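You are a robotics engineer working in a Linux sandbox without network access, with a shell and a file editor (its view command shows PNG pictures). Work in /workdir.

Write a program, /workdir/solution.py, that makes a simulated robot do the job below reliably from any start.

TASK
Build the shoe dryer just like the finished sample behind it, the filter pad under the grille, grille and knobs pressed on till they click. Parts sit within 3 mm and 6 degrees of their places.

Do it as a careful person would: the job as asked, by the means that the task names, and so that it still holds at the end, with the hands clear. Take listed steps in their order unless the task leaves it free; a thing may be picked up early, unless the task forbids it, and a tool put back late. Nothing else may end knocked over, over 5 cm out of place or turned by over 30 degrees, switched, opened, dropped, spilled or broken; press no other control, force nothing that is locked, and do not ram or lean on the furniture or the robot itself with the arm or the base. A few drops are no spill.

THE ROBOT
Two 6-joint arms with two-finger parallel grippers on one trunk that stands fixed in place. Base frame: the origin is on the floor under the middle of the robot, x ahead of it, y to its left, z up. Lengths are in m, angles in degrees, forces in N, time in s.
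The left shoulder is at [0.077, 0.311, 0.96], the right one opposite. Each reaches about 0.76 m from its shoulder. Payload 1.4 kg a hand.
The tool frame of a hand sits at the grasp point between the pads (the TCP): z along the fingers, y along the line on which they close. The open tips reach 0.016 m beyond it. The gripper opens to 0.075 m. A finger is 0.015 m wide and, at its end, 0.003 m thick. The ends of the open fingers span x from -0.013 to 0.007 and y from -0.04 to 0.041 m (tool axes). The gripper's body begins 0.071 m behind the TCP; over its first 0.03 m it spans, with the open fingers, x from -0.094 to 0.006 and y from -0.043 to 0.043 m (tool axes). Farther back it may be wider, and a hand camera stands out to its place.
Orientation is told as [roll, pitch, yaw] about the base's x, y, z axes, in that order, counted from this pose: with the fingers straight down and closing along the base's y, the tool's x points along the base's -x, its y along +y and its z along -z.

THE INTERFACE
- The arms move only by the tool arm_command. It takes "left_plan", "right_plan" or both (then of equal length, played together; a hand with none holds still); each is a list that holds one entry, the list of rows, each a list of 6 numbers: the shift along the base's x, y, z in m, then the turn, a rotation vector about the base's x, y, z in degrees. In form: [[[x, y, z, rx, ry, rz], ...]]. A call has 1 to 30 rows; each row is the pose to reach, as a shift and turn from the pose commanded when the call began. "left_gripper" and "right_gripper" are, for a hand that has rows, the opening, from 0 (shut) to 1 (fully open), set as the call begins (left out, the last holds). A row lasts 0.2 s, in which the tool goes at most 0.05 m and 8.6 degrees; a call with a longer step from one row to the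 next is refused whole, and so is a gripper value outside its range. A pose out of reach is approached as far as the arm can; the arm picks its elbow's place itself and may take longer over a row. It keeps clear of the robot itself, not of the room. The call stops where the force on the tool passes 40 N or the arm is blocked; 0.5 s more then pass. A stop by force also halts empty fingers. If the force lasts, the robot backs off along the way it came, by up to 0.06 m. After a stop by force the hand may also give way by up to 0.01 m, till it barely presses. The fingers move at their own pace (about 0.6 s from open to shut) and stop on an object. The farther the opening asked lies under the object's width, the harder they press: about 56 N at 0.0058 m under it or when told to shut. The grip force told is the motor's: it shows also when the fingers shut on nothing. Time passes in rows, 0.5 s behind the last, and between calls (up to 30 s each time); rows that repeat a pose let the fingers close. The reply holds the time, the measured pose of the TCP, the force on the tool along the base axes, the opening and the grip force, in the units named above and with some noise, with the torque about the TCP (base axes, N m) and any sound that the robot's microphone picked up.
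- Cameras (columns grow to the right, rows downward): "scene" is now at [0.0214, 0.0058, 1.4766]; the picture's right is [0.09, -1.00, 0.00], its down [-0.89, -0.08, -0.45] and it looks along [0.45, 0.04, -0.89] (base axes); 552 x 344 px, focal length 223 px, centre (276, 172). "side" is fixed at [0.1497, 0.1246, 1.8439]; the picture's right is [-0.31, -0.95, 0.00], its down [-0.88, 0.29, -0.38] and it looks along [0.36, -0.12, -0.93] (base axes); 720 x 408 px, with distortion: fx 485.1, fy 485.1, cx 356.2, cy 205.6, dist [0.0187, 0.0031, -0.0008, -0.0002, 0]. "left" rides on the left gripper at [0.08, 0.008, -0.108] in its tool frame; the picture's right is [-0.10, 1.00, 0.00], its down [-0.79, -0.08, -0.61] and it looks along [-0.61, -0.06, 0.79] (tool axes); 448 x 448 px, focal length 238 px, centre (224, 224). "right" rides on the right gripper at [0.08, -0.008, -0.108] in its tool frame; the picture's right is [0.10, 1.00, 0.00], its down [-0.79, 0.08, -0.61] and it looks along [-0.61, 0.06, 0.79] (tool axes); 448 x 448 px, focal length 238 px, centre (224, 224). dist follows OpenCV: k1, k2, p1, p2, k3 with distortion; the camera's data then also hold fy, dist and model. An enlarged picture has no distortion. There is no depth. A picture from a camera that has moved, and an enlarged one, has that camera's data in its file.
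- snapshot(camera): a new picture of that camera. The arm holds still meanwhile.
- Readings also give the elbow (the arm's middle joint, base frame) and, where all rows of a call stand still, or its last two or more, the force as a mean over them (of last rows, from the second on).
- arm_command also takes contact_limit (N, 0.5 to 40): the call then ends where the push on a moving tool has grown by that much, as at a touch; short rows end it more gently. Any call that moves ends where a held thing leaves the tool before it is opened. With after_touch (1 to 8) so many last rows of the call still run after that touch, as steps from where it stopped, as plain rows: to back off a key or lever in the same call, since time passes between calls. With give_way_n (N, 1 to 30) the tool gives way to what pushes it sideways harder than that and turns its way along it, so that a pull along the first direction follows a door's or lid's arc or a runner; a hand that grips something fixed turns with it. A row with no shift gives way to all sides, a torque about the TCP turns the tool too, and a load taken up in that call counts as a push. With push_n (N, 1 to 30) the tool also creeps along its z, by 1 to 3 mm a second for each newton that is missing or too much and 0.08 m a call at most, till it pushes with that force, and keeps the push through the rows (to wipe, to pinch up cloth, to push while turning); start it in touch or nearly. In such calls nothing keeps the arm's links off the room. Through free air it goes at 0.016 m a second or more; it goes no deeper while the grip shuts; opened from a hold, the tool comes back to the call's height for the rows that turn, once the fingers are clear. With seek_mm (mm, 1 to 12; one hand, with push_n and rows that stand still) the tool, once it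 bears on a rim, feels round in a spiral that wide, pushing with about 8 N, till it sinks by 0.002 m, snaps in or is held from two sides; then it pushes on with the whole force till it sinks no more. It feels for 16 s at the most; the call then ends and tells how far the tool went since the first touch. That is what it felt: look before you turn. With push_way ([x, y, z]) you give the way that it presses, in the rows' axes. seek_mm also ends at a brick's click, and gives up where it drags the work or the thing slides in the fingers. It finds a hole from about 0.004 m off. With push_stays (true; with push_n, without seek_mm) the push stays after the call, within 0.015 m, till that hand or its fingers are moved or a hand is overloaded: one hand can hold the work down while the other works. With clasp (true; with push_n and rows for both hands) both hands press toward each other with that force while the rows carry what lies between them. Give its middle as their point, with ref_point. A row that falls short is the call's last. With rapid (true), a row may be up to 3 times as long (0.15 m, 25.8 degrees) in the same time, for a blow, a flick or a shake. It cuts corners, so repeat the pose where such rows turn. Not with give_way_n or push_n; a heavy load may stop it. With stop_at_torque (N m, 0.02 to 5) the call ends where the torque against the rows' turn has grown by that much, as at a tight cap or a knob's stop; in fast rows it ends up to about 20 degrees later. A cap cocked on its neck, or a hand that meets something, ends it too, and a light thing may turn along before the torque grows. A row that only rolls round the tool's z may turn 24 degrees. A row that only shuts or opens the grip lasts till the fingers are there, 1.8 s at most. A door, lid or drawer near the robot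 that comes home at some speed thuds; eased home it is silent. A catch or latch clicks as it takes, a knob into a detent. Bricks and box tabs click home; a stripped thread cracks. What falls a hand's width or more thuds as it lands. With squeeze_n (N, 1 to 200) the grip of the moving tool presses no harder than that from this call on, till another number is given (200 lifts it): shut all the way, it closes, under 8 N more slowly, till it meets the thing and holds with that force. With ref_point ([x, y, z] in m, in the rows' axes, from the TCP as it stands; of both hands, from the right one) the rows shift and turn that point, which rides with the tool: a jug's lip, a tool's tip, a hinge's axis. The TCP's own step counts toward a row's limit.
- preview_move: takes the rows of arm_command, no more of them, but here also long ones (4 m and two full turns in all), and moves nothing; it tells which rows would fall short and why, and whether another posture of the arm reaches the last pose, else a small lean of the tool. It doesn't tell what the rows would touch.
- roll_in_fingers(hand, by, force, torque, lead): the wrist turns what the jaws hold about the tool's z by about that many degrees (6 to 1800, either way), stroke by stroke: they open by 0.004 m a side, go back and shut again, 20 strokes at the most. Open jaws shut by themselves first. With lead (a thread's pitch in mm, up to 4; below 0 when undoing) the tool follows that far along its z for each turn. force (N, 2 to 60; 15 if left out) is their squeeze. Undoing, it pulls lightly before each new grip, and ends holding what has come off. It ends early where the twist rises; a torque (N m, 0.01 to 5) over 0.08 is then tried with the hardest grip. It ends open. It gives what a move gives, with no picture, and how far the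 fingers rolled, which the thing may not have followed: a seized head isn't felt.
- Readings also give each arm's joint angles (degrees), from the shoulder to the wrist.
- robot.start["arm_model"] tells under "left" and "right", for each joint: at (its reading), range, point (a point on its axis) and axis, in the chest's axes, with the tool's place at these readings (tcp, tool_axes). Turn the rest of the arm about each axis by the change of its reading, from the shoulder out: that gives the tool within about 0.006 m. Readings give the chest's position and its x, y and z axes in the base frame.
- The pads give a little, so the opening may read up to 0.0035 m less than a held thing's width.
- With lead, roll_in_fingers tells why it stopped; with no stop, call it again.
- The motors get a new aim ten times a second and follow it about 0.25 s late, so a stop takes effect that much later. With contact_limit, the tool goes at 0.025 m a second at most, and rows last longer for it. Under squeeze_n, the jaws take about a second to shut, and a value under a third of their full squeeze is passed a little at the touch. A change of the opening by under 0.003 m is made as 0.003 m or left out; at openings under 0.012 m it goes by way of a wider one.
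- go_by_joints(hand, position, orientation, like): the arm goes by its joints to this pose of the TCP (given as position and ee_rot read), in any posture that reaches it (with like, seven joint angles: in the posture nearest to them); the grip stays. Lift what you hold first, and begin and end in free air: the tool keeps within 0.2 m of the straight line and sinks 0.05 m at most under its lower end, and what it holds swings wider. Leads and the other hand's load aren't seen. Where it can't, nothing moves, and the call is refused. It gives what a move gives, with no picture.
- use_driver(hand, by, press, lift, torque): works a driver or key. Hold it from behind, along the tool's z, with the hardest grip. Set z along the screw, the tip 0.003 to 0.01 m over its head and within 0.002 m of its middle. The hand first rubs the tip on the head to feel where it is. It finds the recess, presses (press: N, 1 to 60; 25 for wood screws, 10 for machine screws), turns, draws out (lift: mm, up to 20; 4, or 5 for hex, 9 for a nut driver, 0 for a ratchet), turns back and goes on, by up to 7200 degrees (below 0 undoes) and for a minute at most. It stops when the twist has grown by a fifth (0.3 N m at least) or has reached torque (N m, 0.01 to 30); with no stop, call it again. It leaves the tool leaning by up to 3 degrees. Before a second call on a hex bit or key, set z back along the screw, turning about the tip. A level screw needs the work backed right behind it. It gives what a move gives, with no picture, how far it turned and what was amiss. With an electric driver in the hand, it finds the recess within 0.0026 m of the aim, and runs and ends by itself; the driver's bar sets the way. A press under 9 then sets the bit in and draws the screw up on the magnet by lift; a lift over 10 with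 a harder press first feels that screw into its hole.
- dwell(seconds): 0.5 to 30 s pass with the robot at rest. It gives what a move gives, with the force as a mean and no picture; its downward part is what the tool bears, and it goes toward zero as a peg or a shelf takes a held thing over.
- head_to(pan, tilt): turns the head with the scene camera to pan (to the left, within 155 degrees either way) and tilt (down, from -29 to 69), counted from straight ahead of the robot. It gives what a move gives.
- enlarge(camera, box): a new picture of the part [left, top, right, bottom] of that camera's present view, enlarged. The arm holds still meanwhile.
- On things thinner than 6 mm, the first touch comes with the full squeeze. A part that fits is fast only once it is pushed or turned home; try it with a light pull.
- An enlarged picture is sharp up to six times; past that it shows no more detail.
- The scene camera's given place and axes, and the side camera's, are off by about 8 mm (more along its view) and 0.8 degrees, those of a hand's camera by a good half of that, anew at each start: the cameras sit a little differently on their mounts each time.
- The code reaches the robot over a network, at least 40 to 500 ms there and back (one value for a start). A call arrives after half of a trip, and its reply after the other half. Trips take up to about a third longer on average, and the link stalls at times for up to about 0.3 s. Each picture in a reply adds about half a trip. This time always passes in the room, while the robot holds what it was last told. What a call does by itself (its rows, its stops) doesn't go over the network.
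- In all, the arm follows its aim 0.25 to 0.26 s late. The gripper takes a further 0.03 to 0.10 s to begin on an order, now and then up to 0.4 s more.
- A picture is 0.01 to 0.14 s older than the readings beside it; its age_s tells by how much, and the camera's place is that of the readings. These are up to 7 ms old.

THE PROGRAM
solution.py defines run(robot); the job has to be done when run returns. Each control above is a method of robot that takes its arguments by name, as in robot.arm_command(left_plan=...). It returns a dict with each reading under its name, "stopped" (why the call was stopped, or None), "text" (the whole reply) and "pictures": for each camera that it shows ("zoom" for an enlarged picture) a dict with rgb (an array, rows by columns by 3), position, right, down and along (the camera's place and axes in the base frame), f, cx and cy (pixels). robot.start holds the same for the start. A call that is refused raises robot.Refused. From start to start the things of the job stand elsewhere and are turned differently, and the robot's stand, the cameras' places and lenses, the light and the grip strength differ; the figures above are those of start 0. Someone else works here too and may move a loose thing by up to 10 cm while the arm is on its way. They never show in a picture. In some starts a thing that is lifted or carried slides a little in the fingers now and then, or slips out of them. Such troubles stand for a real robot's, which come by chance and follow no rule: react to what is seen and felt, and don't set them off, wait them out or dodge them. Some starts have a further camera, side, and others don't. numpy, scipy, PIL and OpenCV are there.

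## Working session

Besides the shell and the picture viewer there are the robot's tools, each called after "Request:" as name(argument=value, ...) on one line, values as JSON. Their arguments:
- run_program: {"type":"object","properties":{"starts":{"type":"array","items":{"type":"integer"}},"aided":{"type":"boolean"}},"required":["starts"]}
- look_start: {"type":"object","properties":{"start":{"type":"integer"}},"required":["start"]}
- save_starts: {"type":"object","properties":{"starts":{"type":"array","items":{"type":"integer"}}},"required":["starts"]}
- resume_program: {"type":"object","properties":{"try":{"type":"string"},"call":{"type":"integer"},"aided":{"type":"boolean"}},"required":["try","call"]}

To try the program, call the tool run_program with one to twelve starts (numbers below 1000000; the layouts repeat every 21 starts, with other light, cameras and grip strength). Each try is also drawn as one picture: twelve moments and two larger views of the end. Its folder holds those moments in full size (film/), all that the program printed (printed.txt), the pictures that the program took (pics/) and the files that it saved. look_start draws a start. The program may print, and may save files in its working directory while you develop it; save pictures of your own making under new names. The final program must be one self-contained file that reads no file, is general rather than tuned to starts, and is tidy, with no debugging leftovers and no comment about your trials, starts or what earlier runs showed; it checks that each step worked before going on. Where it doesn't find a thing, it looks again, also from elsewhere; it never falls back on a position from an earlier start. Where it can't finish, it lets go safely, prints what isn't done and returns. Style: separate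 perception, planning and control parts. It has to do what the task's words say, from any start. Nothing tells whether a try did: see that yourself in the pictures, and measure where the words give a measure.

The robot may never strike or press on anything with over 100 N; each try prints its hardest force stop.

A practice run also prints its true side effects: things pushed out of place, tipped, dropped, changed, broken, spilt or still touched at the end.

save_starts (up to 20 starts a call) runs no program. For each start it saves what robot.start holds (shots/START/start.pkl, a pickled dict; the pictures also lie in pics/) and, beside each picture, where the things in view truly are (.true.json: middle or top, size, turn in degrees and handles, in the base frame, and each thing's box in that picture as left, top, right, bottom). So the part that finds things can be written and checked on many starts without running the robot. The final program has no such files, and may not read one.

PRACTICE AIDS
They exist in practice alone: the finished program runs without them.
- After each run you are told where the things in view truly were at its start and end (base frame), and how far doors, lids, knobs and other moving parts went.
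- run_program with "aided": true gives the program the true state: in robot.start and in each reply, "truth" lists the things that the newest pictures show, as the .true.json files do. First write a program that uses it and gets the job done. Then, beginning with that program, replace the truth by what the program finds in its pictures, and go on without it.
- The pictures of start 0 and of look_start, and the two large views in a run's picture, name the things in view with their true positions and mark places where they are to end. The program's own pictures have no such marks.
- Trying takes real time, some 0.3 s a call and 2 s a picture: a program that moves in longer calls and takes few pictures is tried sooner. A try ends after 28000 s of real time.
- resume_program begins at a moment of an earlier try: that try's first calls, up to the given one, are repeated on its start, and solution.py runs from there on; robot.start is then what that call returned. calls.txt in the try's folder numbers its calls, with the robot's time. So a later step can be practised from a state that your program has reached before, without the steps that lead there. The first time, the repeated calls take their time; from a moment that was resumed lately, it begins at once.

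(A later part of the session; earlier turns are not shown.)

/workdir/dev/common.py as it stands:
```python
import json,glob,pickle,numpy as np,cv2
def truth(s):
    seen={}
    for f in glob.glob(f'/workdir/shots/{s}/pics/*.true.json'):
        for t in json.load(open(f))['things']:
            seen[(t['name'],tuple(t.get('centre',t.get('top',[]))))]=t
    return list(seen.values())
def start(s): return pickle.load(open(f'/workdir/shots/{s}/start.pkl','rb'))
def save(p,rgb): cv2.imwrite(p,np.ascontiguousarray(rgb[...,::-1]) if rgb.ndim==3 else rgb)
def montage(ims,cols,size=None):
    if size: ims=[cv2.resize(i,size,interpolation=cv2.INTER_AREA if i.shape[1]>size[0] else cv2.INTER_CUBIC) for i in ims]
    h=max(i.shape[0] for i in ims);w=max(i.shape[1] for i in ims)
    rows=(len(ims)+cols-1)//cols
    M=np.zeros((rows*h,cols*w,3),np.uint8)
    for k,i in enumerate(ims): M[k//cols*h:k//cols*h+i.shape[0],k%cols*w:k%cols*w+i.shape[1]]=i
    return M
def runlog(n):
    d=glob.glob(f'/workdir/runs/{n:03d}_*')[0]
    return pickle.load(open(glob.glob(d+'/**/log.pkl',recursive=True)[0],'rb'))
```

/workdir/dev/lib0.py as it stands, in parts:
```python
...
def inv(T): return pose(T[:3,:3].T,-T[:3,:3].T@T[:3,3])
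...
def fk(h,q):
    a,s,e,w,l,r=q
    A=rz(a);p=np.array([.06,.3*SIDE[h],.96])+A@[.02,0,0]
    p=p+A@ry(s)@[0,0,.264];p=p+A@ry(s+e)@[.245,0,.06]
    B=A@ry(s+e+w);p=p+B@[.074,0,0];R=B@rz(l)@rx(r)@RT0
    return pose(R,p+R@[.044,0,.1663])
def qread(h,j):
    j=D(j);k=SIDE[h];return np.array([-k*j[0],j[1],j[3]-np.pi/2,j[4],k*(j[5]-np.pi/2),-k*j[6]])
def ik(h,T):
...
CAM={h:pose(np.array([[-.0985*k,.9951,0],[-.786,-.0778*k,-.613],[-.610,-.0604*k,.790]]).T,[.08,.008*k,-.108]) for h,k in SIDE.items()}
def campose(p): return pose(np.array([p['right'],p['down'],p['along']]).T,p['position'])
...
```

Request:
run_program(starts=[0], aided=true)

```text
start 0: the program ran to its end; ended at 253 s after 141 calls; force stops 0; side effects: none; picture: runs/013_start0/film.png
truly, at the start (base frame, m): long duct middle [0.531, 0.485, 0.807], turned 52.0 degrees; long duct middle [0.343, -0.328, 0.807], turned -67.0 degrees; short duct middle [0.517, 0.231, 0.787], turned -39.0 degrees; short duct middle [0.558, -0.366, 0.787], turned 82.0 degrees; shoe nozzle middle [0.549, -0.191, 0.763], turned 82.0 degrees; shoe nozzle middle [0.576, 0.348, 0.763], turned 89.0 degrees; mitten nozzle middle [0.627, 0.24, 0.769], turned 59.0 degrees; mitten nozzle middle [0.472, -0.196, 0.769], turned 73.0 degrees; filter pad middle [0.395, -0.033, 0.749], turned -42.0 degrees; cedar block middle [0.61, -0.271, 0.762], turned 17.0 degrees; filter grille middle [0.384, 0.065, 0.746], turned -172.0 degrees; heat knob middle [0.375, 0.139, 0.749], turned -58.0 degrees; timer knob middle [0.339, -0.163, 0.749], turned -98.0 degrees
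truly, at the end (base frame, m): long duct middle [0.531, 0.485, 0.807], turned 52.0 degrees; long duct middle [0.343, -0.328, 0.807], turned -67.0 degrees; short duct middle [0.517, 0.231, 0.787], turned -39.0 degrees; short duct middle [0.55, -0.063, 0.817], turned 90.0 degrees; shoe nozzle middle [0.549, -0.191, 0.763], turned 82.0 degrees; shoe nozzle middle [0.576, 0.348, 0.763], turned 89.0 degrees; mitten nozzle middle [0.627, 0.24, 0.769], turned 59.0 degrees; mitten nozzle middle [0.55, -0.064, 0.879], turned 90.0 degrees; filter pad middle [0.395, -0.033, 0.749], turned -42.0 degrees; cedar block middle [0.483, 0.03, 0.801], turned 90.0 degrees; filter grille middle [0.488, 0.1, 0.796], turned -91.0 degrees; heat knob middle [0.375, 0.139, 0.749], turned -58.0 degrees; timer knob middle [0.339, -0.163, 0.749], turned -98.0 degrees; dryer base middle [0.52, 0.03, 0.771], turned -90.0 degrees
w 0.0313 56.2 stop None []
down 30 t 174.5 z [548.5 -61.1 841.2] F [0.3, 0.2, -0.1] w 0.0313 56.0 stop None []
down 36 t 176.7 z [548.1 -60.6 840.5] F [-0.6, -0.6, 2.0] w 0.0313 55.9 stop None []
   truth short duct down [0.55, -0.064, 0.817] 90.0 1 [0.77, 0.864]
push 0.01 t 178.5 z [548.3 -60.9 840.1] F [1.2, 0.1, 6.6] w 0.0313 55.6 stop None []
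      dq [-0.12  1.27  1.19 -2.6   0.33 -0.01] [-0.14, 0.14, -0.07]
push 0.02 t 179.9 z [548.3 -61.  839.5] F [-0.1, 0.7, 10.2] w 0.0313 56.3 stop None []
      dq [-0.19  2.21  1.58 -3.7   0.54  0.09] [-0.18, 0.38, -0.1]
   truth short duct pushed [0.55, -0.063, 0.817] 90.0 0 [0.77, 0.864]
open t 183.3 z [549.4 -60.6 839.1] F [-1.0, 0.1, 0.6] w 0.0452 0.0 stop None []
   truth short duct left [0.55, -0.063, 0.817] 90.0 0 [0.77, 0.864]
resync [-0.4 -1.3 -0. ] [-0.1  0.2 -0.1]
mitten nozzle grasp 12.435770502017185 270 180 30
   truth mitten nozzle hover [0.472, -0.196, 0.769] 73.0 0 [0.74, 0.798]
at grasp t 197.5 z [ 470.9 -196.   778.2] F [0.2, -0.1, -0.5] w 0.0751 0.0 stop None []
shut t 199.7 z [ 470.9 -196.2  778.3] F [0.3, -0.1, -0.1] w 0.0408 55.5 stop None []
lifted t 201.7 z [ 470.  -197.2  942.2] F [0.5, 0.3, -1.1] w 0.0408 56.3 stop None []
   truth mitten nozzle align [0.547, -0.066, 0.895] 90.0 1 [0.866, 0.924]
   truth mitten nozzle align [0.55, -0.064, 0.898] 90.0 0 [0.869, 0.927]
   truth mitten nozzle align [0.552, -0.062, 0.899] 90.0 0 [0.87, 0.928]
aligned t 230.3 z [552.2 -60.1 910.3] F [0.8, 0.6, 0.2] w 0.0405 55.4 stop None []
down 6 t 232.9 z [550.6 -61.3 908.1] F [-1.5, -1.6, -0.3] w 0.0405 55.6 stop None []
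down 13 t 235.1 z [551.3 -61.  900.7] F [2.8, 1.9, 0.4] w 0.0405 56.0 stop None []
down 20 t 237.3 z [551.4 -61.  895.5] F [1.2, 1.8, 0.2] w 0.0405 55.9 stop None []
down 26 t 239.7 z [552.3 -62.1 890.2] F [-4.0, -2.1, 0.2] w 0.0405 55.6 stop None []
   truth mitten nozzle down [0.551, -0.064, 0.879] 90.0 0 [0.85, 0.908]
push 0.01 t 241.6 z [551.6 -60.8 889.8] F [2.5, 1.6, 5.4] w 0.0405 55.7 stop None []
      dq [ 0.03  0.79  1.5  -1.75  0.14  0.13] [-0.04, 0.16, -0.02]
push 0.02 t 242.9 z [551.1 -60.9 889.5] F [-1.4, 0.4, 7.6] w 0.0405 55.8 stop None []
      dq [-0.02  1.99  1.37 -2.19  0.26  0.25] [-0.09, 0.18, 0.03]
   truth mitten nozzle pushed [0.551, -0.063, 0.879] 90.0 1 [0.85, 0.909]
open t 246.3 z [549.9 -61.2 889.8] F [-1.6, -1.0, -1.9] w 0.0547 0.0 stop None []
   truth mitten nozzle left [0.55, -0.064, 0.879] 90.0 0 [0.85, 0.908]
resync [ -9.5  -5.5 -25.1] [-0.2  0.1  0.1]
```

```bash
cd /workdir/dev; cut -c1-150 ../runs/013_start0/printed.txt | head -120; python -c "
from common import *
L=runlog(13)
print([l['tag'] for l in L])
save('/workdir/v/a.png',montage([l['pic']['rgb'] for l in L if 'under:left:z' in l['tag'] or 'pushed' in l['tag'] or 'left:r' in l['tag']],4))
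"
```

```text
filter grille grasp 11.833446885756583 180 0 40
   truth filter grille hover [0.384, 0.065, 0.746] -172.0 0 [0.74, 0.752]
at grasp t 11.1 z [378.   64.8 758. ] F [0.3, 0.3, 0.2] w 0.0751 0.0 stop None []
shut t 13.3 z [377.8  64.9 757.8] F [-0.2, -0.2, -0.6] w 0.0428 56.0 stop None []
lifted t 15.3 z [377.3  61.8 921.9] F [-1.8, -1.0, -1.0] w 0.0428 55.8 stop None []
   truth filter grille align [0.488, 0.096, 0.808] -90.0 1 [0.801, 0.814]
   truth filter grille align [0.489, 0.098, 0.806] -91.0 1 [0.799, 0.813]
   truth filter grille align [0.489, 0.1, 0.811] -90.0 1 [0.804, 0.818]
aligned t 43.0 z [490.   97.8 823. ] F [4.6, 2.8, 0.4] w 0.0428 56.3 stop None []
down 5 t 45.6 z [488.8  98.5 811.6] F [-3.2, -2.9, -0.3] w 0.0428 56.0 stop None []
down 11 t 47.8 z [489.   97.4 809.3] F [-6.0, -3.9, 0.0] w 0.0428 56.1 stop None []
down 16 t 50.0 z [488.3  99.1 808.4] F [1.8, 1.5, 2.7] w 0.0428 55.9 stop None []
   truth filter grille down [0.488, 0.1, 0.797] -91.0 0 [0.791, 0.804]
push 0.01 t 51.8 z [487.6  99.6 807.4] F [-3.6, -3.3, 3.2] w 0.0428 55.8 stop None []
      dq [ 0.13  1.24  0.74 -1.81 -0.81 -0.35] [0.03, -0.07, 0.0]
push 0.02 t 53.1 z [487.6  99.9 806.9] F [-3.6, -3.2, 7.0] w 0.0428 55.3 stop None []
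      dq [ 0.12  1.93  1.59 -3.37 -0.84 -0.43] [-0.01, -0.11, 0.0]
push 0.03 t 54.6 z [487.4 100.  806.4] F [-2.9, -4.3, 9.0] w 0.0428 56.0 stop None []
      dq [ 0.14  2.82  2.03 -4.7  -0.99 -0.41] [-0.14, -0.12, 0.0]
push 0.04 t 56.0 z [487.4 100.1 805.3] F [-2.9, -5.1, 12.4] w 0.0428 56.0 stop None []
      dq [ 0.29  3.8   1.99 -5.44 -1.55 -0.59] [-0.26, -0.07, 0.0]
push 0.05 t 57.3 z [487.6 100.2 804.9] F [-6.4, -7.2, 15.2] w 0.0428 55.7 stop None []
      dq [ 0.34  4.72  2.37 -6.73 -1.7  -0.71] [-0.37, -0.17, 0.0]
push 0.06 t 58.7 z [487.2 100.  804.3] F [-6.6, -8.6, 16.9] w 0.0428 55.6 stop None ['heard: snap']
      dq [ 0.36  5.98  2.06 -7.66 -1.82 -0.62] [-0.38, -0.48, -0.06]
   truth filter grille pushed [0.489, 0.1, 0.797] -91.0 1 [0.79, 0.803]
open t 62.5 z [489.2  99.6 808.6] F [-0.1, -0.5, 0.9] w 0.0571 0.0 stop None []
   truth filter grille left [0.488, 0.1, 0.796] -91.0 0 [0.79, 0.802]
resync [-1.7  0.1 -2.4] [-0.2  0.1  0.1]
cedar block grasp 11.93819419391955 0 180 30
   truth cedar block hover [0.61, -0.271, 0.762] 17.0 0 [0.74, 0.785]
at grasp t 78.2 z [ 607.4 -271.5  778.3] F [2.6, 0.2, -1.0] w 0.0751 0.0 stop None []
shut t 80.6 z [ 608.8 -272.4  779.6] F [0.8, 0.6, -0.3] w 0.0272 55.9 stop None []
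lifted t 82.6 z [ 608.8 -271.5  952.3] F [0.5, -0.7, -0.3] w 0.0272 56.6 stop None []
   truth cedar block align [0.488, 0.031, 0.818] 90.0 1 [0.795, 0.841]
   truth cedar block align [0.488, 0.029, 0.819] 90.0 1 [0.796, 0.842]
   truth cedar block align [0.49, 0.03, 0.822] 90.0 1 [0.799, 0.845]
aligned t 96.6 z [489.8  27.5 841.3] F [-6.0, -3.8, -0.7] w 0.0272 55.7 stop None []
down 6 t 99.2 z [489.2  28.  836.2] F [3.8, 1.8, 0.4] w 0.0272 56.3 stop None []
down 13 t 101.5 z [491.3  29.5 832.3] F [-2.2, -3.7, 2.3] w 0.0272 55.8 stop None []
down 19 t 103.7 z [492.7  29.4 831.9] F [-0.5, -2.1, 1.6] w 0.0272 56.0 stop None []
down 26 t 105.9 z [493.1  29.4 832.1] F [3.2, 0.6, 5.4] w 0.0272 56.4 stop None []
down 32 t 108.1 z [493.2  29.1 831.3] F [1.1, -2.3, 7.4] w 0.0272 56.2 stop None []
   truth cedar block down [0.495, 0.03, 0.813] 89.0 3 [0.79, 0.836]
push 0.01 t 109.9 z [493.6  29.  831.1] F [-1.7, -2.3, 9.3] w 0.0272 55.8 stop None []
      dq [ 0.22  3.08  1.47 -2.56 -0.06 -0.08] [-0.13, 0.01, 0.07]
push 0.02 t 111.3 z [494.   29.  830.8] F [0.2, -2.6, 13.5] w 0.0272 56.1 stop None []
      dq [ 0.46  4.08  1.65 -3.43 -0.74 -0.18] [-0.22, 0.08, 0.12]
   truth cedar block pushed [0.496, 0.03, 0.813] 89.0 3 [0.79, 0.837]
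open t 114.7 z [491.3  28.7 820.6] F [-0.5, 0.2, 1.3] w 0.0411 0.0 stop None []
   truth cedar block left [0.483, 0.03, 0.801] 90.0 61 [0.778, 0.824]
resync [ 0.2 -0.5 -1.7] [-0.2  0.1 -0.1]
short duct grasp 19.076860909695203 270 180 30
   truth short duct hover [0.558, -0.366, 0.787] 82.0 0 [0.74, 0.834]
at grasp t 130.4 z [ 557.1 -366.3  808.9] F [0.3, -0.1, -0.6] w 0.0751 0.0 stop None []
shut t 133.1 z [ 557.1 -366.4  808.9] F [0.3, -0.6, 0.2] w 0.0316 55.9 stop None []
lifted t 135.2 z [ 556.1 -364.4  972.6] F [-6.2, 0.6, -2.5] w 0.0313 56.1 stop None []
   truth short duct align [0.55, -0.067, 0.84] 90.0 1 [0.793, 0.888]
   truth short duct align [0.55, -0.062, 0.846] 90.0 1 [0.798, 0.893]
   truth short duct align [0.55, -0.063, 0.843] 90.0 1 [0.796, 0.89]
aligned t 163.1 z [548.3 -60.4 867.2] F [1.2, 1.3, -0.2] w 0.0313 55.6 stop None []
down 6 t 165.7 z [549.5 -61.1 864.7] F [-3.1, -2.0, -0.7] w 0.0313 56.0 stop None []
down 12 t 167.9 z [549.2 -60.8 860.3] F [-2.1, -1.4, -0.1] w 0.0313 56.1 stop None []
down 18 t 170.1 z [549.  -61.3 854. ] F [-3.8, -1.5, -0.8] w 0.0313 55.9 stop None []
down 24 t 172.3 z [548.  -61.  845.7] F [2.5, 1.5, 0.3] w 0.0313 56.2 stop None []
down 30 t 174.5 z [548.5 -61.1 841.2] F [0.3, 0.2, -0.1] w 0.0313 56.0 stop None []
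down 36 t 176.7 z [548.1 -60.6 840.5] F [-0.6, -0.6, 2.0] w 0.0313 55.9 stop None []
   truth short duct down [0.55, -0.064, 0.817] 90.0 1 [0.77, 0.864]
push 0.01 t 178.5 z [548.3 -60.9 840.1] F [1.2, 0.1, 6.6] w 0.0313 55.6 stop None []
      dq [-0.12  1.27  1.19 -2.6   0.33 -0.01] [-0.14, 0.14, -0.07]
push 0.02 t 179.9 z [548.3 -61.  839.5] F [-0.1, 0.7, 10.2] w 0.0313 56.3 stop None []
      dq [-0.19  2.21  1.58 -3.7   0.54  0.09] [-0.18, 0.38, -0.1]
   truth short duct pushed [0.55, -0.063, 0.817] 90.0 0 [0.77, 0.864]
open t 183.3 z [549.4 -60.6 839.1] F [-1.0, 0.1, 0.6] w 0.0452 0.0 stop None []
   truth short duct left [0.55, -0.063, 0.817] 90.0 0 [0.77, 0.864]
resync [-0.4 -1.3 -0. ] [-0.1  0.2 -0.1]
mitten nozzle grasp 12.435770502017185 270 180 30
   truth mitten nozzle hover [0.472, -0.196, 0.769] 73.0 0 [0.74, 0.798]
at grasp t 197.5 z [ 470.9 -196.   778.2] F [0.2, -0.1, -0.5] w 0.0751 0.0 stop None []
shut t 199.7 z [ 470.9 -196.2  778.3] F [0.3, -0.1, -0.1] w 0.0408 55.5 stop None []
lifted t 201.7 z [ 470.  -197.2  942.2] F [0.5, 0.3, -1.1] w 0.0408 56.3 stop None []
   truth mitten nozzle align [0.547, -0.066, 0.895] 90.0 1 [0.866, 0.924]
   truth mitten nozzle align [0.55, -0.064, 0.898] 90.0 0 [0.869, 0.927]
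   truth mitten nozzle align [0.552, -0.062, 0.899] 90.0 0 [0.87, 0.928]
aligned t 230.3 z [552.2 -60.1 910.3] F [0.8, 0.6, 0.2] w 0.0405 55.4 stop None []
down 6 t 232.9 z [550.6 -61.3 908.1] F [-1.5, -1.6, -0.3] w 0.0405 55.6 stop None []
down 13 t 235.1 z [551.3 -61.  900.7] F [2.8, 1.9, 0.4] w 0.0405 56.0 stop None []
down 20 t 237.3 z [551.4 -61.  895.5] F [1.2, 1.8, 0.2] w 0.0405 55.9 stop None []
down 26 t 239.7 z [552.3 -62.1 890.2] F [-4.0, -2.1, 0.2] w 0.0405 55.6 stop None []
   truth mitten nozzle down [0.551, -0.064, 0.879] 90.0 0 [0.85, 0.908]
push 0.01 t 241.6 z [551.6 -60.8 889.8] F [2.5, 1.6, 5.4] w 0.0405 55.7 stop None []
      dq [ 0.03  0.79  1.5  -1.75  0.14  0.13] [-0.04, 0.16, -0.02]
push 0.02 t 242.9 z [551.1 -60.9 889.5] F [-1.4, 0.4, 7.6] w 0.0405 55.8 stop None []
      dq [-0.02  1.99  1.37 -2.19  0.26  0.25] [-0.09, 0.18, 0.03]
   truth mitten nozzle pushed [0.551, -0.063, 0.879] 90.0 1 [0.85, 0.909]
open t 246.3 z [549.9 -61.2 889.8] F [-1.6, -1.0, -1.9] w 0.0547 0.0 stop None []
   truth mitten nozzle left [0.55, -0.064, 0.879] 90.0 0 [0.85, 0.908]
resync [ -9.5  -5.5 -25.1] [-0.2  0.1  0.1]
['filter grille hover:right', 'filter grille held:right', 'filter grille under:left', 'filter grille under:left:z', 'filter grille align:right', 'filter grille align:right', 'filter grille align:right', 'filter grille down:right', 'filter grille pushed:right', 'filter grille left:right', 'cedar block hover:right', 'cedar block held:right', 'cedar block align:right', 'cedar block align:right', 'cedar block align:right', 'cedar block down:right', 'cedar block pushed:right', 'cedar block left:right', 'short duct hover:right', 'short duct held:right', 'short duct under:left', 'short duct under:left:z', 'short duct align:right', 'short duct align:right', 'short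 duct align:right', 'short duct down:right', 'short duct pushed:right', 'short duct left:right', 'mitten nozzle hover:right', 'mitten nozzle held:right', 'mitten nozzle under:left', 'mitten nozzle under:left:z', 'mitten nozzle align:right', 'mitten nozzle align:right', 'mitten nozzle align:right', 'mitten nozzle down:right', 'mitten nozzle pushed:right', 'mitten nozzle left:right']
```

View /workdir/v/a.png

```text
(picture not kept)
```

```bash
cd /workdir/dev; cat > k2.py <<'E'
from common import *
from vis0 import *
def J(h,q):
    T=fk(h,q);return np.array([np.r_[(fk(h,q+e)-T)[:3,3],Rot.from_matrix(fk(h,q+e)[:3,:3]@T[:3,:3].T).as_rotvec()]/1e-6 for e in np.eye(6)*1e-6]).T
h='right';X=[];Y=[];Q=[]
for n in (6,7,9,13):
    for l in runlog(n):
        if not l['tag'].split(':')[1]==h or 'right_ft_force' not in l['read']: continue
        if n==13 and 'mitten nozzle left' in l['tag']: continue
        q=ik(h,campose(l['pic'])@inv(CAM[h]))[0];qc,m=ik(h,l['cmd'][h])
        if m<0.002 or abs(qc-q).max()>.2: continue
        X.append(qc-q);Y.append(-J(h,q).T@np.r_[l['read']['right_ft_force'],l['read']['right_ft_torque']]);Q.append(q)
X=np.array(X);Y=np.array(Y)
for j in range(6):
    a=np.polyfit(X[:,j],Y[:,j],1);print(j,a.round(2),'res',np.std(Y[:,j]-np.polyval(a,X[:,j])).round(3),'lag pct',np.degrees(np.percentile(X[:,j],[2,10,50,90,98])).round(2))
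L=runlog(9)
for j in range(6):
    S=[l for l in L if l['tag'].startswith(f'j{j}')]
    q=np.array([ik(h,campose(l['pic'])@inv(CAM[h]))[0] for l in S]);qc=np.array([ik(h,l['cmd'][h])[0] for l in S])
    print(j,'cmd',np.degrees(qc[:,j]-qc[4,j]).round(2));print('  got',np.degrees(q[:,j]-qc[4,j]).round(2))
for n in (6,7):
  for l in runlog(n)[:26]:
    q=ik(h,campose(l['pic'])@inv(CAM[h]))[0];qc,m=ik(h,l['cmd'][h]);print(np.degrees(q).round(0),np.degrees(qc-q).round(2))
E
python k2.py
```

```text
0 [28.34 -0.02] res 0.331 lag pct [-0.11 -0.03  0.08  0.29  0.4 ]
1 [63.83  0.12] res 0.724 lag pct [-0.66 -0.44 -0.19  0.47  1.83]
2 [41.71 -0.1 ] res 0.92 lag pct [-1.04 -0.45  0.26  0.69  1.6 ]
3 [-2.41 -0.02] res 0.705 lag pct [-1.15 -0.6  -0.24  0.35  0.74]
4 [2.46 0.01] res 0.099 lag pct [-0.84 -0.46 -0.18  0.26  0.42]
5 [5.12 0.01] res 0.081 lag pct [-0.49 -0.24  0.05  0.39  0.6 ]
0 cmd [ 0.6   0.45  0.3   0.15  0.   -0.15 -0.3  -0.45 -0.3  -0.15  0.    0.15  0.3   0.45]
  got [ 0.31  0.22  0.16  0.09  0.01 -0.15 -0.27 -0.44 -0.38 -0.26 -0.19 -0.07 -0.02  0.2 ]
1 cmd [ 1.    0.75  0.5   0.25  0.   -0.25 -0.5  -0.75 -0.5  -0.25  0.    0.25  0.5   0.75]
  got [ 0.64  0.72  0.74  0.73  0.67  0.47 -0.17 -0.22 -0.26 -0.23 -0.25 -0.13  0.35  0.5 ]
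2 cmd [ 1.    0.75  0.5   0.25  0.   -0.25 -0.5  -0.75 -0.5  -0.25  0.    0.25  0.5   0.75]
  got [ 1.3   0.22  0.17 -0.16 -0.17 -0.93 -0.82 -0.86 -0.71 -0.27 -0.14  0.62  0.54  0.98]
3 cmd [ 1.6  1.2  0.8  0.4  0.  -0.4 -0.8 -1.2 -0.8 -0.4  0.   0.4  0.8  1.2]
  got [ 0.68  1.47  0.85  0.98  0.26 -0.07 -0.51 -0.41 -0.8  -0.6  -0.08  0.29  0.56  0.8 ]
4 cmd [ 1.6  1.2  0.8  0.4  0.  -0.4 -0.8 -1.2 -0.8 -0.4  0.   0.4  0.8  1.2]
  got [ 1.31  1.3   1.09  0.58  0.34 -0.22 -0.22 -0.91 -0.88 -0.41  0.01  0.18  0.51  1.07]
5 cmd [ 2.   1.5  1.   0.5  0.  -0.5 -1.  -1.5 -1.  -0.5  0.   0.5  1.   1.5]
  got [ 1.75  1.7   1.34  0.83  0.45  0.04 -0.57 -1.01 -1.01 -0.7  -0.2   0.32  0.83  1.24]
[ 50.  15.   4.  57.  -6. -25.] [ 0.15  0.56 -0.9   0.2  -0.4   0.34]
[ 53.  19.  12.  22. -33.  40.] [ 0.31  0.37 -0.14 -0.03 -0.3   0.28]
[ 17.  37. -32.  79.  26. -79.] [-0.03  0.59 -0.61  0.36  0.25 -0.21]
[ 59.  29. -10.  60. -36.  57.] [ 0.27 -0.17 -0.15  0.23 -0.55  0.55]
[ 55.  31. -16.  44. -19.  36.] [-0.01  0.3  -0.39  0.29  0.23 -0.12]
[ 50.  45. -45.  78. -27.  52.] [ 0.06  1.02 -1.79  1.01 -0.53  0.39]
[ 17.  32. -21.  50.  27. -30.] [-0.09 -0.76  0.89 -0.81  0.53 -0.49]
[ 23.  47. -49.  67.   4. -17.] [ 0.23  0.72 -0.97  0.58 -0.49  0.39]
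[ 38.  10.  14.  27.  12. -10.] [ 0.24 -0.3   0.24 -0.06  0.14  0.2 ]
[ 52.  26.  -9.  58. -37.  76.] [ 0.32  0.46 -0.35  0.67 -0.73  0.46]
[23. -0. 29. 27. -6.  6.] [-0.03 -0.16  0.11 -0.12  0.12 -0.52]
[ 42.  16.   7.  47. -20.  52.] [ 0.24  0.34 -0.22  0.21 -0.21  0.22]
[ 35.  46. -39.  82.  -4. 109.] [-0.04  0.43 -0.49  0.34  0.21  0.43]
[ 41.  22. -12.  76.  -3. 104.] [ 0.32 -0.47  0.27 -0.25 -0.    0.06]
[  2.  37. -23.  55.  41. -52.] [-0.11  0.1   0.51 -0.81  0.37 -0.12]
[ 35.  31. -19.  59.  13. -13.] [ 0.23 -0.55  0.5   0.07 -0.58  0.4 ]
[ 19.  18.   6.  52.  36. -73.] [-0.09 -0.33  0.23 -0.07  0.3  -0.25]
[ 61.  37. -25.  57. -15.  32.] [ 0.17  0.29 -0.21  0.2  -0.31  0.33]
[ 38.  44. -44.  82.  -5.  62.] [ 0.13  0.49 -0.71  0.57  0.07  0.62]
[ 31.  12.   5.  43.   7. -30.] [ 0.21 -0.51  0.5  -0.46 -0.08  0.03]
[  5.  32. -27.  53.  31. -38.] [ 0.08  0.05  0.22 -0.38  0.21 -0.15]
[ 22.  29. -12.  55.  17. -26.] [ 0.03 -0.46  0.24  0.41 -0.22  0.04]
[ 35.  17.   7.  30.  -1. -13.] [ 0.19 -0.54  0.75 -0.68 -0.38  0.06]
[ 17.  26. -16.  59.  11.  -9.] [ 0.1   0.34  0.1  -0.19  0.36  0.32]
[ 48.  19.  -4.  48. -12.  20.] [ 0.06 -0.66  0.67 -0.38 -0.28  0.31]
[ 25.  10.  10.  37.   8. -16.] [ 0.04 -0.32  0.33 -0.32  0.75 -0.37]
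[ 29.  50. -39.  77.  -9. -98.] [ 0.06  0.73 -0.84  0.47 -0.35 -0.3 ]
[ 17.  25. -14.  77.   4. -73.] [-0.   -0.29  0.26 -0.04  0.3   0.35]
[ -8.  20.   6.  50.  40. -68.] [ 0.04 -0.62  0.9  -0.97  0.33  0.55]
[-10.  61. -64.  76.  38. -64.] [-0.14 -0.17  1.9  -0.95 -0.2   0.3 ]
[ -4. -11.  48.   9.  18. -17.] [ 0.32 -0.39  0.54 -0.32 -0.31  0.16]
[31. -9. 48.  5. -8.  8.] [ 0.54  0.19 -0.11 -0.59 -0.89  0.62]
[ 29.  27.  -6.  42. -23.  36.] [-0.02  0.3  -0.1  -0.1  -0.46  0.44]
[ 40.  43. -27.  60. -46.  72.] [ 0.33  0.53 -0.45  0.49 -0.44  0.24]
[ 0. 24.  2. 62. 14. 97.] [ 0.04 -0.48  0.42  0.08  0.24  0.42]
[ -24.   18.   12.   68.   48. -100.] [-0.05 -0.22  0.34  0.05  0.42 -0.33]
[ -8.  45. -33.  74.  37. -83.] [ 0.07  0.59 -1.03  0.77 -0.39  0.07]
[ 16.  32. -20.  73.  11. -65.] [ 0.1  -0.47  0.11  0.03 -0.21  0.06]
[  3.   9.  20.  38.   8. -16.] [ 0.01 -0.42  0.22  0.01 -0.28  0.17]
[ 50.  -5.  41.  21. -25.  33.] [ 0.32 -0.15  0.1  -0.16 -0.56  0.48]
[ 7. 19.  1. 68. -3. 62.] [ 0.03  0.37 -0.43  0.13  0.31  0.41]
[ 13.  41. -27.  76.  -2.  81.] [ 0.08  0.57 -0.72  0.43  0.1   0.19]
[ 44.  54. -46.  80. -37.  86.] [ 0.18  0.22 -0.04  0.36 -0.92  0.33]
[  0.  35. -15.  65.  13. 111.] [ 0.15 -0.42  0.15 -0.13  0.21  0.36]
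[  13.   49.  -43.   81.   -7. -109.] [ 0.3   0.83 -1.15  0.65 -0.46  0.07]
[-27.  41. -25.  70.  51. -86.] [-0.05 -0.66  0.73 -0.37  0.42  0.17]
[-6.  1. 40. -1.  6. -4.] [ 0.32 -0.36  0.38 -0.35 -0.38  0.17]
[ 31.  27. -10.  81. -45. 101.] [ 0.28  0.65 -0.79  0.74 -0.3   0.73]
[-29.  38. -28.  64.  34. -62.] [-0.04  0.08  0.22 -0.59  0.52 -0.27]
[ -6. -22.  57.   4.  -3.   3.] [ 0.6  -0.6   0.4  -0.1  -1.03  0.52]
[ 25.  39. -25.  67. -45.  79.] [ 0.13  1.01 -1.36  0.99 -0.57  0.6 ]
[-15.  48. -38.  80.  -0. 104.] [ 0.08  0.34 -0.23  0.29  0.34  0.47]
```

```bash
cd /workdir/dev; cat > k3.py <<'E'
from common import *
from vis0 import *
h='right';X=[];Y=[];tags=[]
for n in (6,7,9,13):
    for l in runlog(n):
        if not l['tag'].split(':')[1]==h or 'right_ft_force' not in l['read']: continue
        if n==13 and 'mitten nozzle left' in l['tag']: continue
        T=campose(l['pic'])@inv(CAM[h]);C=l['cmd'][h];q=ik(h,T)[0];qc,m=ik(h,C)
        if m<0.002 or abs(qc-q).max()>.2: continue
        e=np.r_[(C-T)[:3,3]*1000,Rot.from_matrix(C[:3,:3]@T[:3,:3].T).as_rotvec(degrees=True)]
        X.append(e);Y.append(np.r_[l['read']['right_ft_force'],l['read']['right_ft_torque']]);tags.append((n,l['tag']))
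        if n==13 and ('pushed' in l['tag'] or 'down' in l['tag']) or n==6: 
            print(l['tag'][:18].ljust(18),e.round(1),Y[-1],np.degrees(q-qread(h,l['read']['right_joint angles'])).round(1))
X=np.array(X);Y=np.array(Y)
A=np.linalg.lstsq(np.c_[X,np.ones(len(X))],Y,rcond=None)[0];print(A.T.round(2));print((Y-np.c_[X,np.ones(len(X))]@A).std(0),Y.std(0))
E
python k3.py
```

```text
base:right:z       [ 2.   2.4  1.1 -0.1 -0.3 -0.3] [-0.6  -0.1   0.3   0.01  0.02  0.02] [-0.1 -0.   0.1 -0.1  0.1 -0.1]
base:right:z       [-0.9  1.8 -1.6 -0.1 -0.  -0.1] [ 1.5   2.5   0.9  -0.05  0.06 -0.01] [-0.2 -0.   0.2 -0.2  0.2 -0.1]
base:right:z       [ 0.7  0.7 -1.5  0.1  0.3  0.2] [-2.4   0.8  -0.6   0.01  0.03  0.01] [-0.   0.1 -0.3  0.2 -0.  -0.1]
base:right:z       [-0.4  0.7  2.4  0.1 -0.6 -0.3] [0.   1.   0.7  0.01 0.06 0.02] [-0.1 -0.1  0.1 -0.1  0.1 -0.2]
base:right:z       [-0.2  0.6 -0.8 -0.1  0.2  0.2] [-1.8  -2.6  -2.2   0.03  0.   -0.01] [-0.1 -0.   0.   0.1  0.1  0. ]
base:right:z       [ 1.7  0.7  0.2 -0.3 -0.3 -0.4] [-2.   -3.1  -1.1   0.02 -0.02  0.02] [-0.1 -0.1  0.1 -0.   0.2 -0. ]
base:right:z       [-0.3  0.3  2.7  0.5 -0.8  0.5] [ 2.7   0.2   0.4  -0.01  0.07 -0.02] [-0.1  0.2 -0.2  0.2  0.  -0. ]
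base:right:z       [ 0.1  1.1 -1.8 -0.4  0.2 -0.3] [-0.2  -0.3  -0.4   0.02  0.01  0.02] [-0.1  0.2 -0.5  0.3  0.1 -0. ]
base:right:z       [-2.3  1.2  0.8  0.2  0.1  0.2] [ 1.8   1.3   0.   -0.01 -0.02 -0.02] [-0.1  0.1 -0.1  0.1  0.1 -0. ]
base:right:z       [-0.9 -0.3 -1.2 -0.8 -0.2 -0.2] [-2.3  -3.   -1.4   0.05 -0.05 -0.01] [-0.1 -0.1  0.1 -0.2  0.2 -0.1]
base:right:z       [-0.  -0.3  0.5 -0.1 -0.2  0.5] [ 2.3   1.9   2.1   0.03  0.09 -0.04] [-0.3  0.2 -0.2  0.1  0.2 -0. ]
base:right:z       [-0.6  1.  -1.2 -0.3  0.1 -0. ] [-2.4  -2.2  -1.8   0.05 -0.02 -0.03] [-0.  -0.  -0.  -0.   0.2 -0.1]
base:right:z       [ 0.3  0.4 -1.1  0.   0.3 -0.5] [-4.2  -2.6  -1.9  -0.02 -0.03  0.01] [-0.1 -0.1  0.2 -0.1  0.2 -0.1]
base:right:z       [-1.7  1.4  1.9  0.3 -0.3  0.3] [ 2.3   1.4   1.7   0.    0.02 -0.02] [-0.1  0.   0.  -0.   0.2 -0.1]
base:right:z       [ 1.2 -0.  -2.3  0.3 -0.3  0.1] [-1.7   0.    0.5  -0.04  0.03 -0.01] [-0.   0.1 -0.3  0.3  0.  -0. ]
base:right:z       [-2.2 -1.   1.3 -0.4 -0.2 -0.3] [ 0.9   0.3   0.5   0.02 -0.01  0.01] [-0.1  0.1 -0.1  0.2  0.1 -0. ]
base:right:z       [-0.5 -0.   1.4  0.3 -0.2  0.2] [ 4.3  -0.1   1.9  -0.03  0.08 -0.01] [-0.2  0.   0.   0.1  0.  -0.1]
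base:right:z       [-0.6  0.5 -1.3 -0.2 -0.1 -0.2] [-1.3  -1.8  -1.   -0.01 -0.01 -0.01] [-0.1 -0.1  0.1 -0.1  0.1 -0.1]
base:right:z       [-0.7  1.3 -0.6 -0.1  0.3 -0.5] [-1.6  -0.7   0.5   0.   -0.02 -0.01] [-0.1  0.1 -0.1  0.2  0.1 -0.1]
base:right:z       [-1.   0.8  1.2  0.2 -0.4  0.1] [ 2.3   1.8   1.7  -0.01  0.02 -0.05] [-0.1  0.1  0.   0.1  0.1 -0.1]
base:right:z       [ 0.5  1.3 -0.9  0.1 -0.2  0.3] [ 3.6   0.    0.9  -0.05  0.01 -0.02] [ 0.   0.3 -0.4  0.4  0.  -0.1]
base:right:z       [-2.3 -1.4  1.7 -0.3  0.1 -0.1] [2.6  1.3  0.4  0.03 0.01 0.02] [-0.   0.  -0.1  0.1  0.   0. ]
base:right:z       [-0.9 -0.1  0.7  0.1 -0.5 -0.1] [ 0.5   0.7   0.6  -0.04  0.01  0.02] [ 0.  -0.1  0.1 -0.  -0.2  0.2]
base:right:z       [-0.3  2.1 -2.6  0.3  0.4 -0.1] [-2.4  -0.5  -0.7  -0.01 -0.01  0.03] [-0.2  0.1 -0.3  0.2  0.  -0.1]
base:right:z       [-0.8 -1.1  1.4  0.2 -0.4 -0.3] [-0.3  -1.   -0.9   0.    0.01  0.02] [-0.1  0.1 -0.1  0.1  0.2 -0.1]
base:right:z       [-1.2  1.9  0.9  0.5 -0.2  0.8] [ 1.6   1.1   0.9  -0.03  0.   -0.04] [-0.2  0.1 -0.   0.1  0.1 -0.1]
filter grille down [ 0.6  0.3 -5.7 -0.3 -0.4  0.2] [1.8  1.5  2.7  0.05 0.   0.02] [-0.1 -0.  -0.1  0.1 -0.  -0. ]
filter grille push [  1.6  -0.7 -61.8  -1.5  -1.2   0.1] [-6.6  -8.6  16.9  -0.38 -0.48 -0.06] [-0.1  0.  -0.1  0.1  0.1  0.1]
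cedar block down:r [ -4.7  -0.6 -24.   -1.    1.6   0.3] [ 1.1  -2.3   7.4  -0.1   0.05  0.03] [-0.1 -0.   0.   0.2  0.   0. ]
cedar block pushed [ -5.1  -0.7 -42.9  -1.8   1.4   0.4] [ 0.2  -2.6  13.5  -0.22  0.08  0.12] [-0.   0.  -0.1  0.1  0.1  0.1]
short duct down:ri [ 1.1  1.1 -5.6  0.1 -0.2 -0.1] [-0.6  -0.6   2.   -0.01  0.05 -0.03] [-0.1  0.1 -0.2  0.2  0.2 -0. ]
short duct pushed: [  1.3   1.3 -24.5   0.3   0.2   0. ] [-0.1   0.7  10.2  -0.18  0.38 -0.1 ] [-0.1  0.1 -0.2  0.1  0.1  0. ]
mitten nozzle down [-0.6  0.2 -4.  -0.2  0.2  0. ] [-4.   -2.1   0.2   0.    0.02 -0.03] [ 0.2  0.1 -0.3  0.3  0.2  0. ]
mitten nozzle push [ -0.8   1.1 -22.8  -0.3   1.   -0.1] [-1.4   0.4   7.6  -0.09  0.18  0.03] [-0.1  0.1 -0.3  0.2  0.1 -0. ]
[[-1.05 -0.1   0.04  1.45 -1.02  1.27 -0.24]
 [-0.26 -0.14  0.06  1.64  0.43  1.21  0.11]
 [-0.26 -0.06 -0.31  1.01 -0.75  0.64 -0.12]
 [ 0.01  0.    0.01 -0.04  0.03  0.    0.  ]
 [-0.   -0.    0.    0.04  0.07  0.    0.02]
 [-0.    0.    0.   -0.01  0.01 -0.04  0.  ]]
[2.3183 1.5833 0.9126 0.0272 0.0489 0.0254] [2.5459 1.7703 2.0499 0.0438 0.0547 0.0277]
```

```bash
cd /workdir/dev; python -c "
from common import *
ims=[]
for s in range(20):
    im=start(s)['pictures']['scene']['rgb'].copy();cv2.putText(im,str(s),(5,25),0,.9,(255,0,255),2);ims.append(im)
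save('/workdir/v/a.png',montage(ims,4,(460,287)))
save('/workdir/v/b.png',montage([start(s)['pictures']['side']['rgb'] for s in (0,3,5,8)],2))
"
```

```text
(no output)
```

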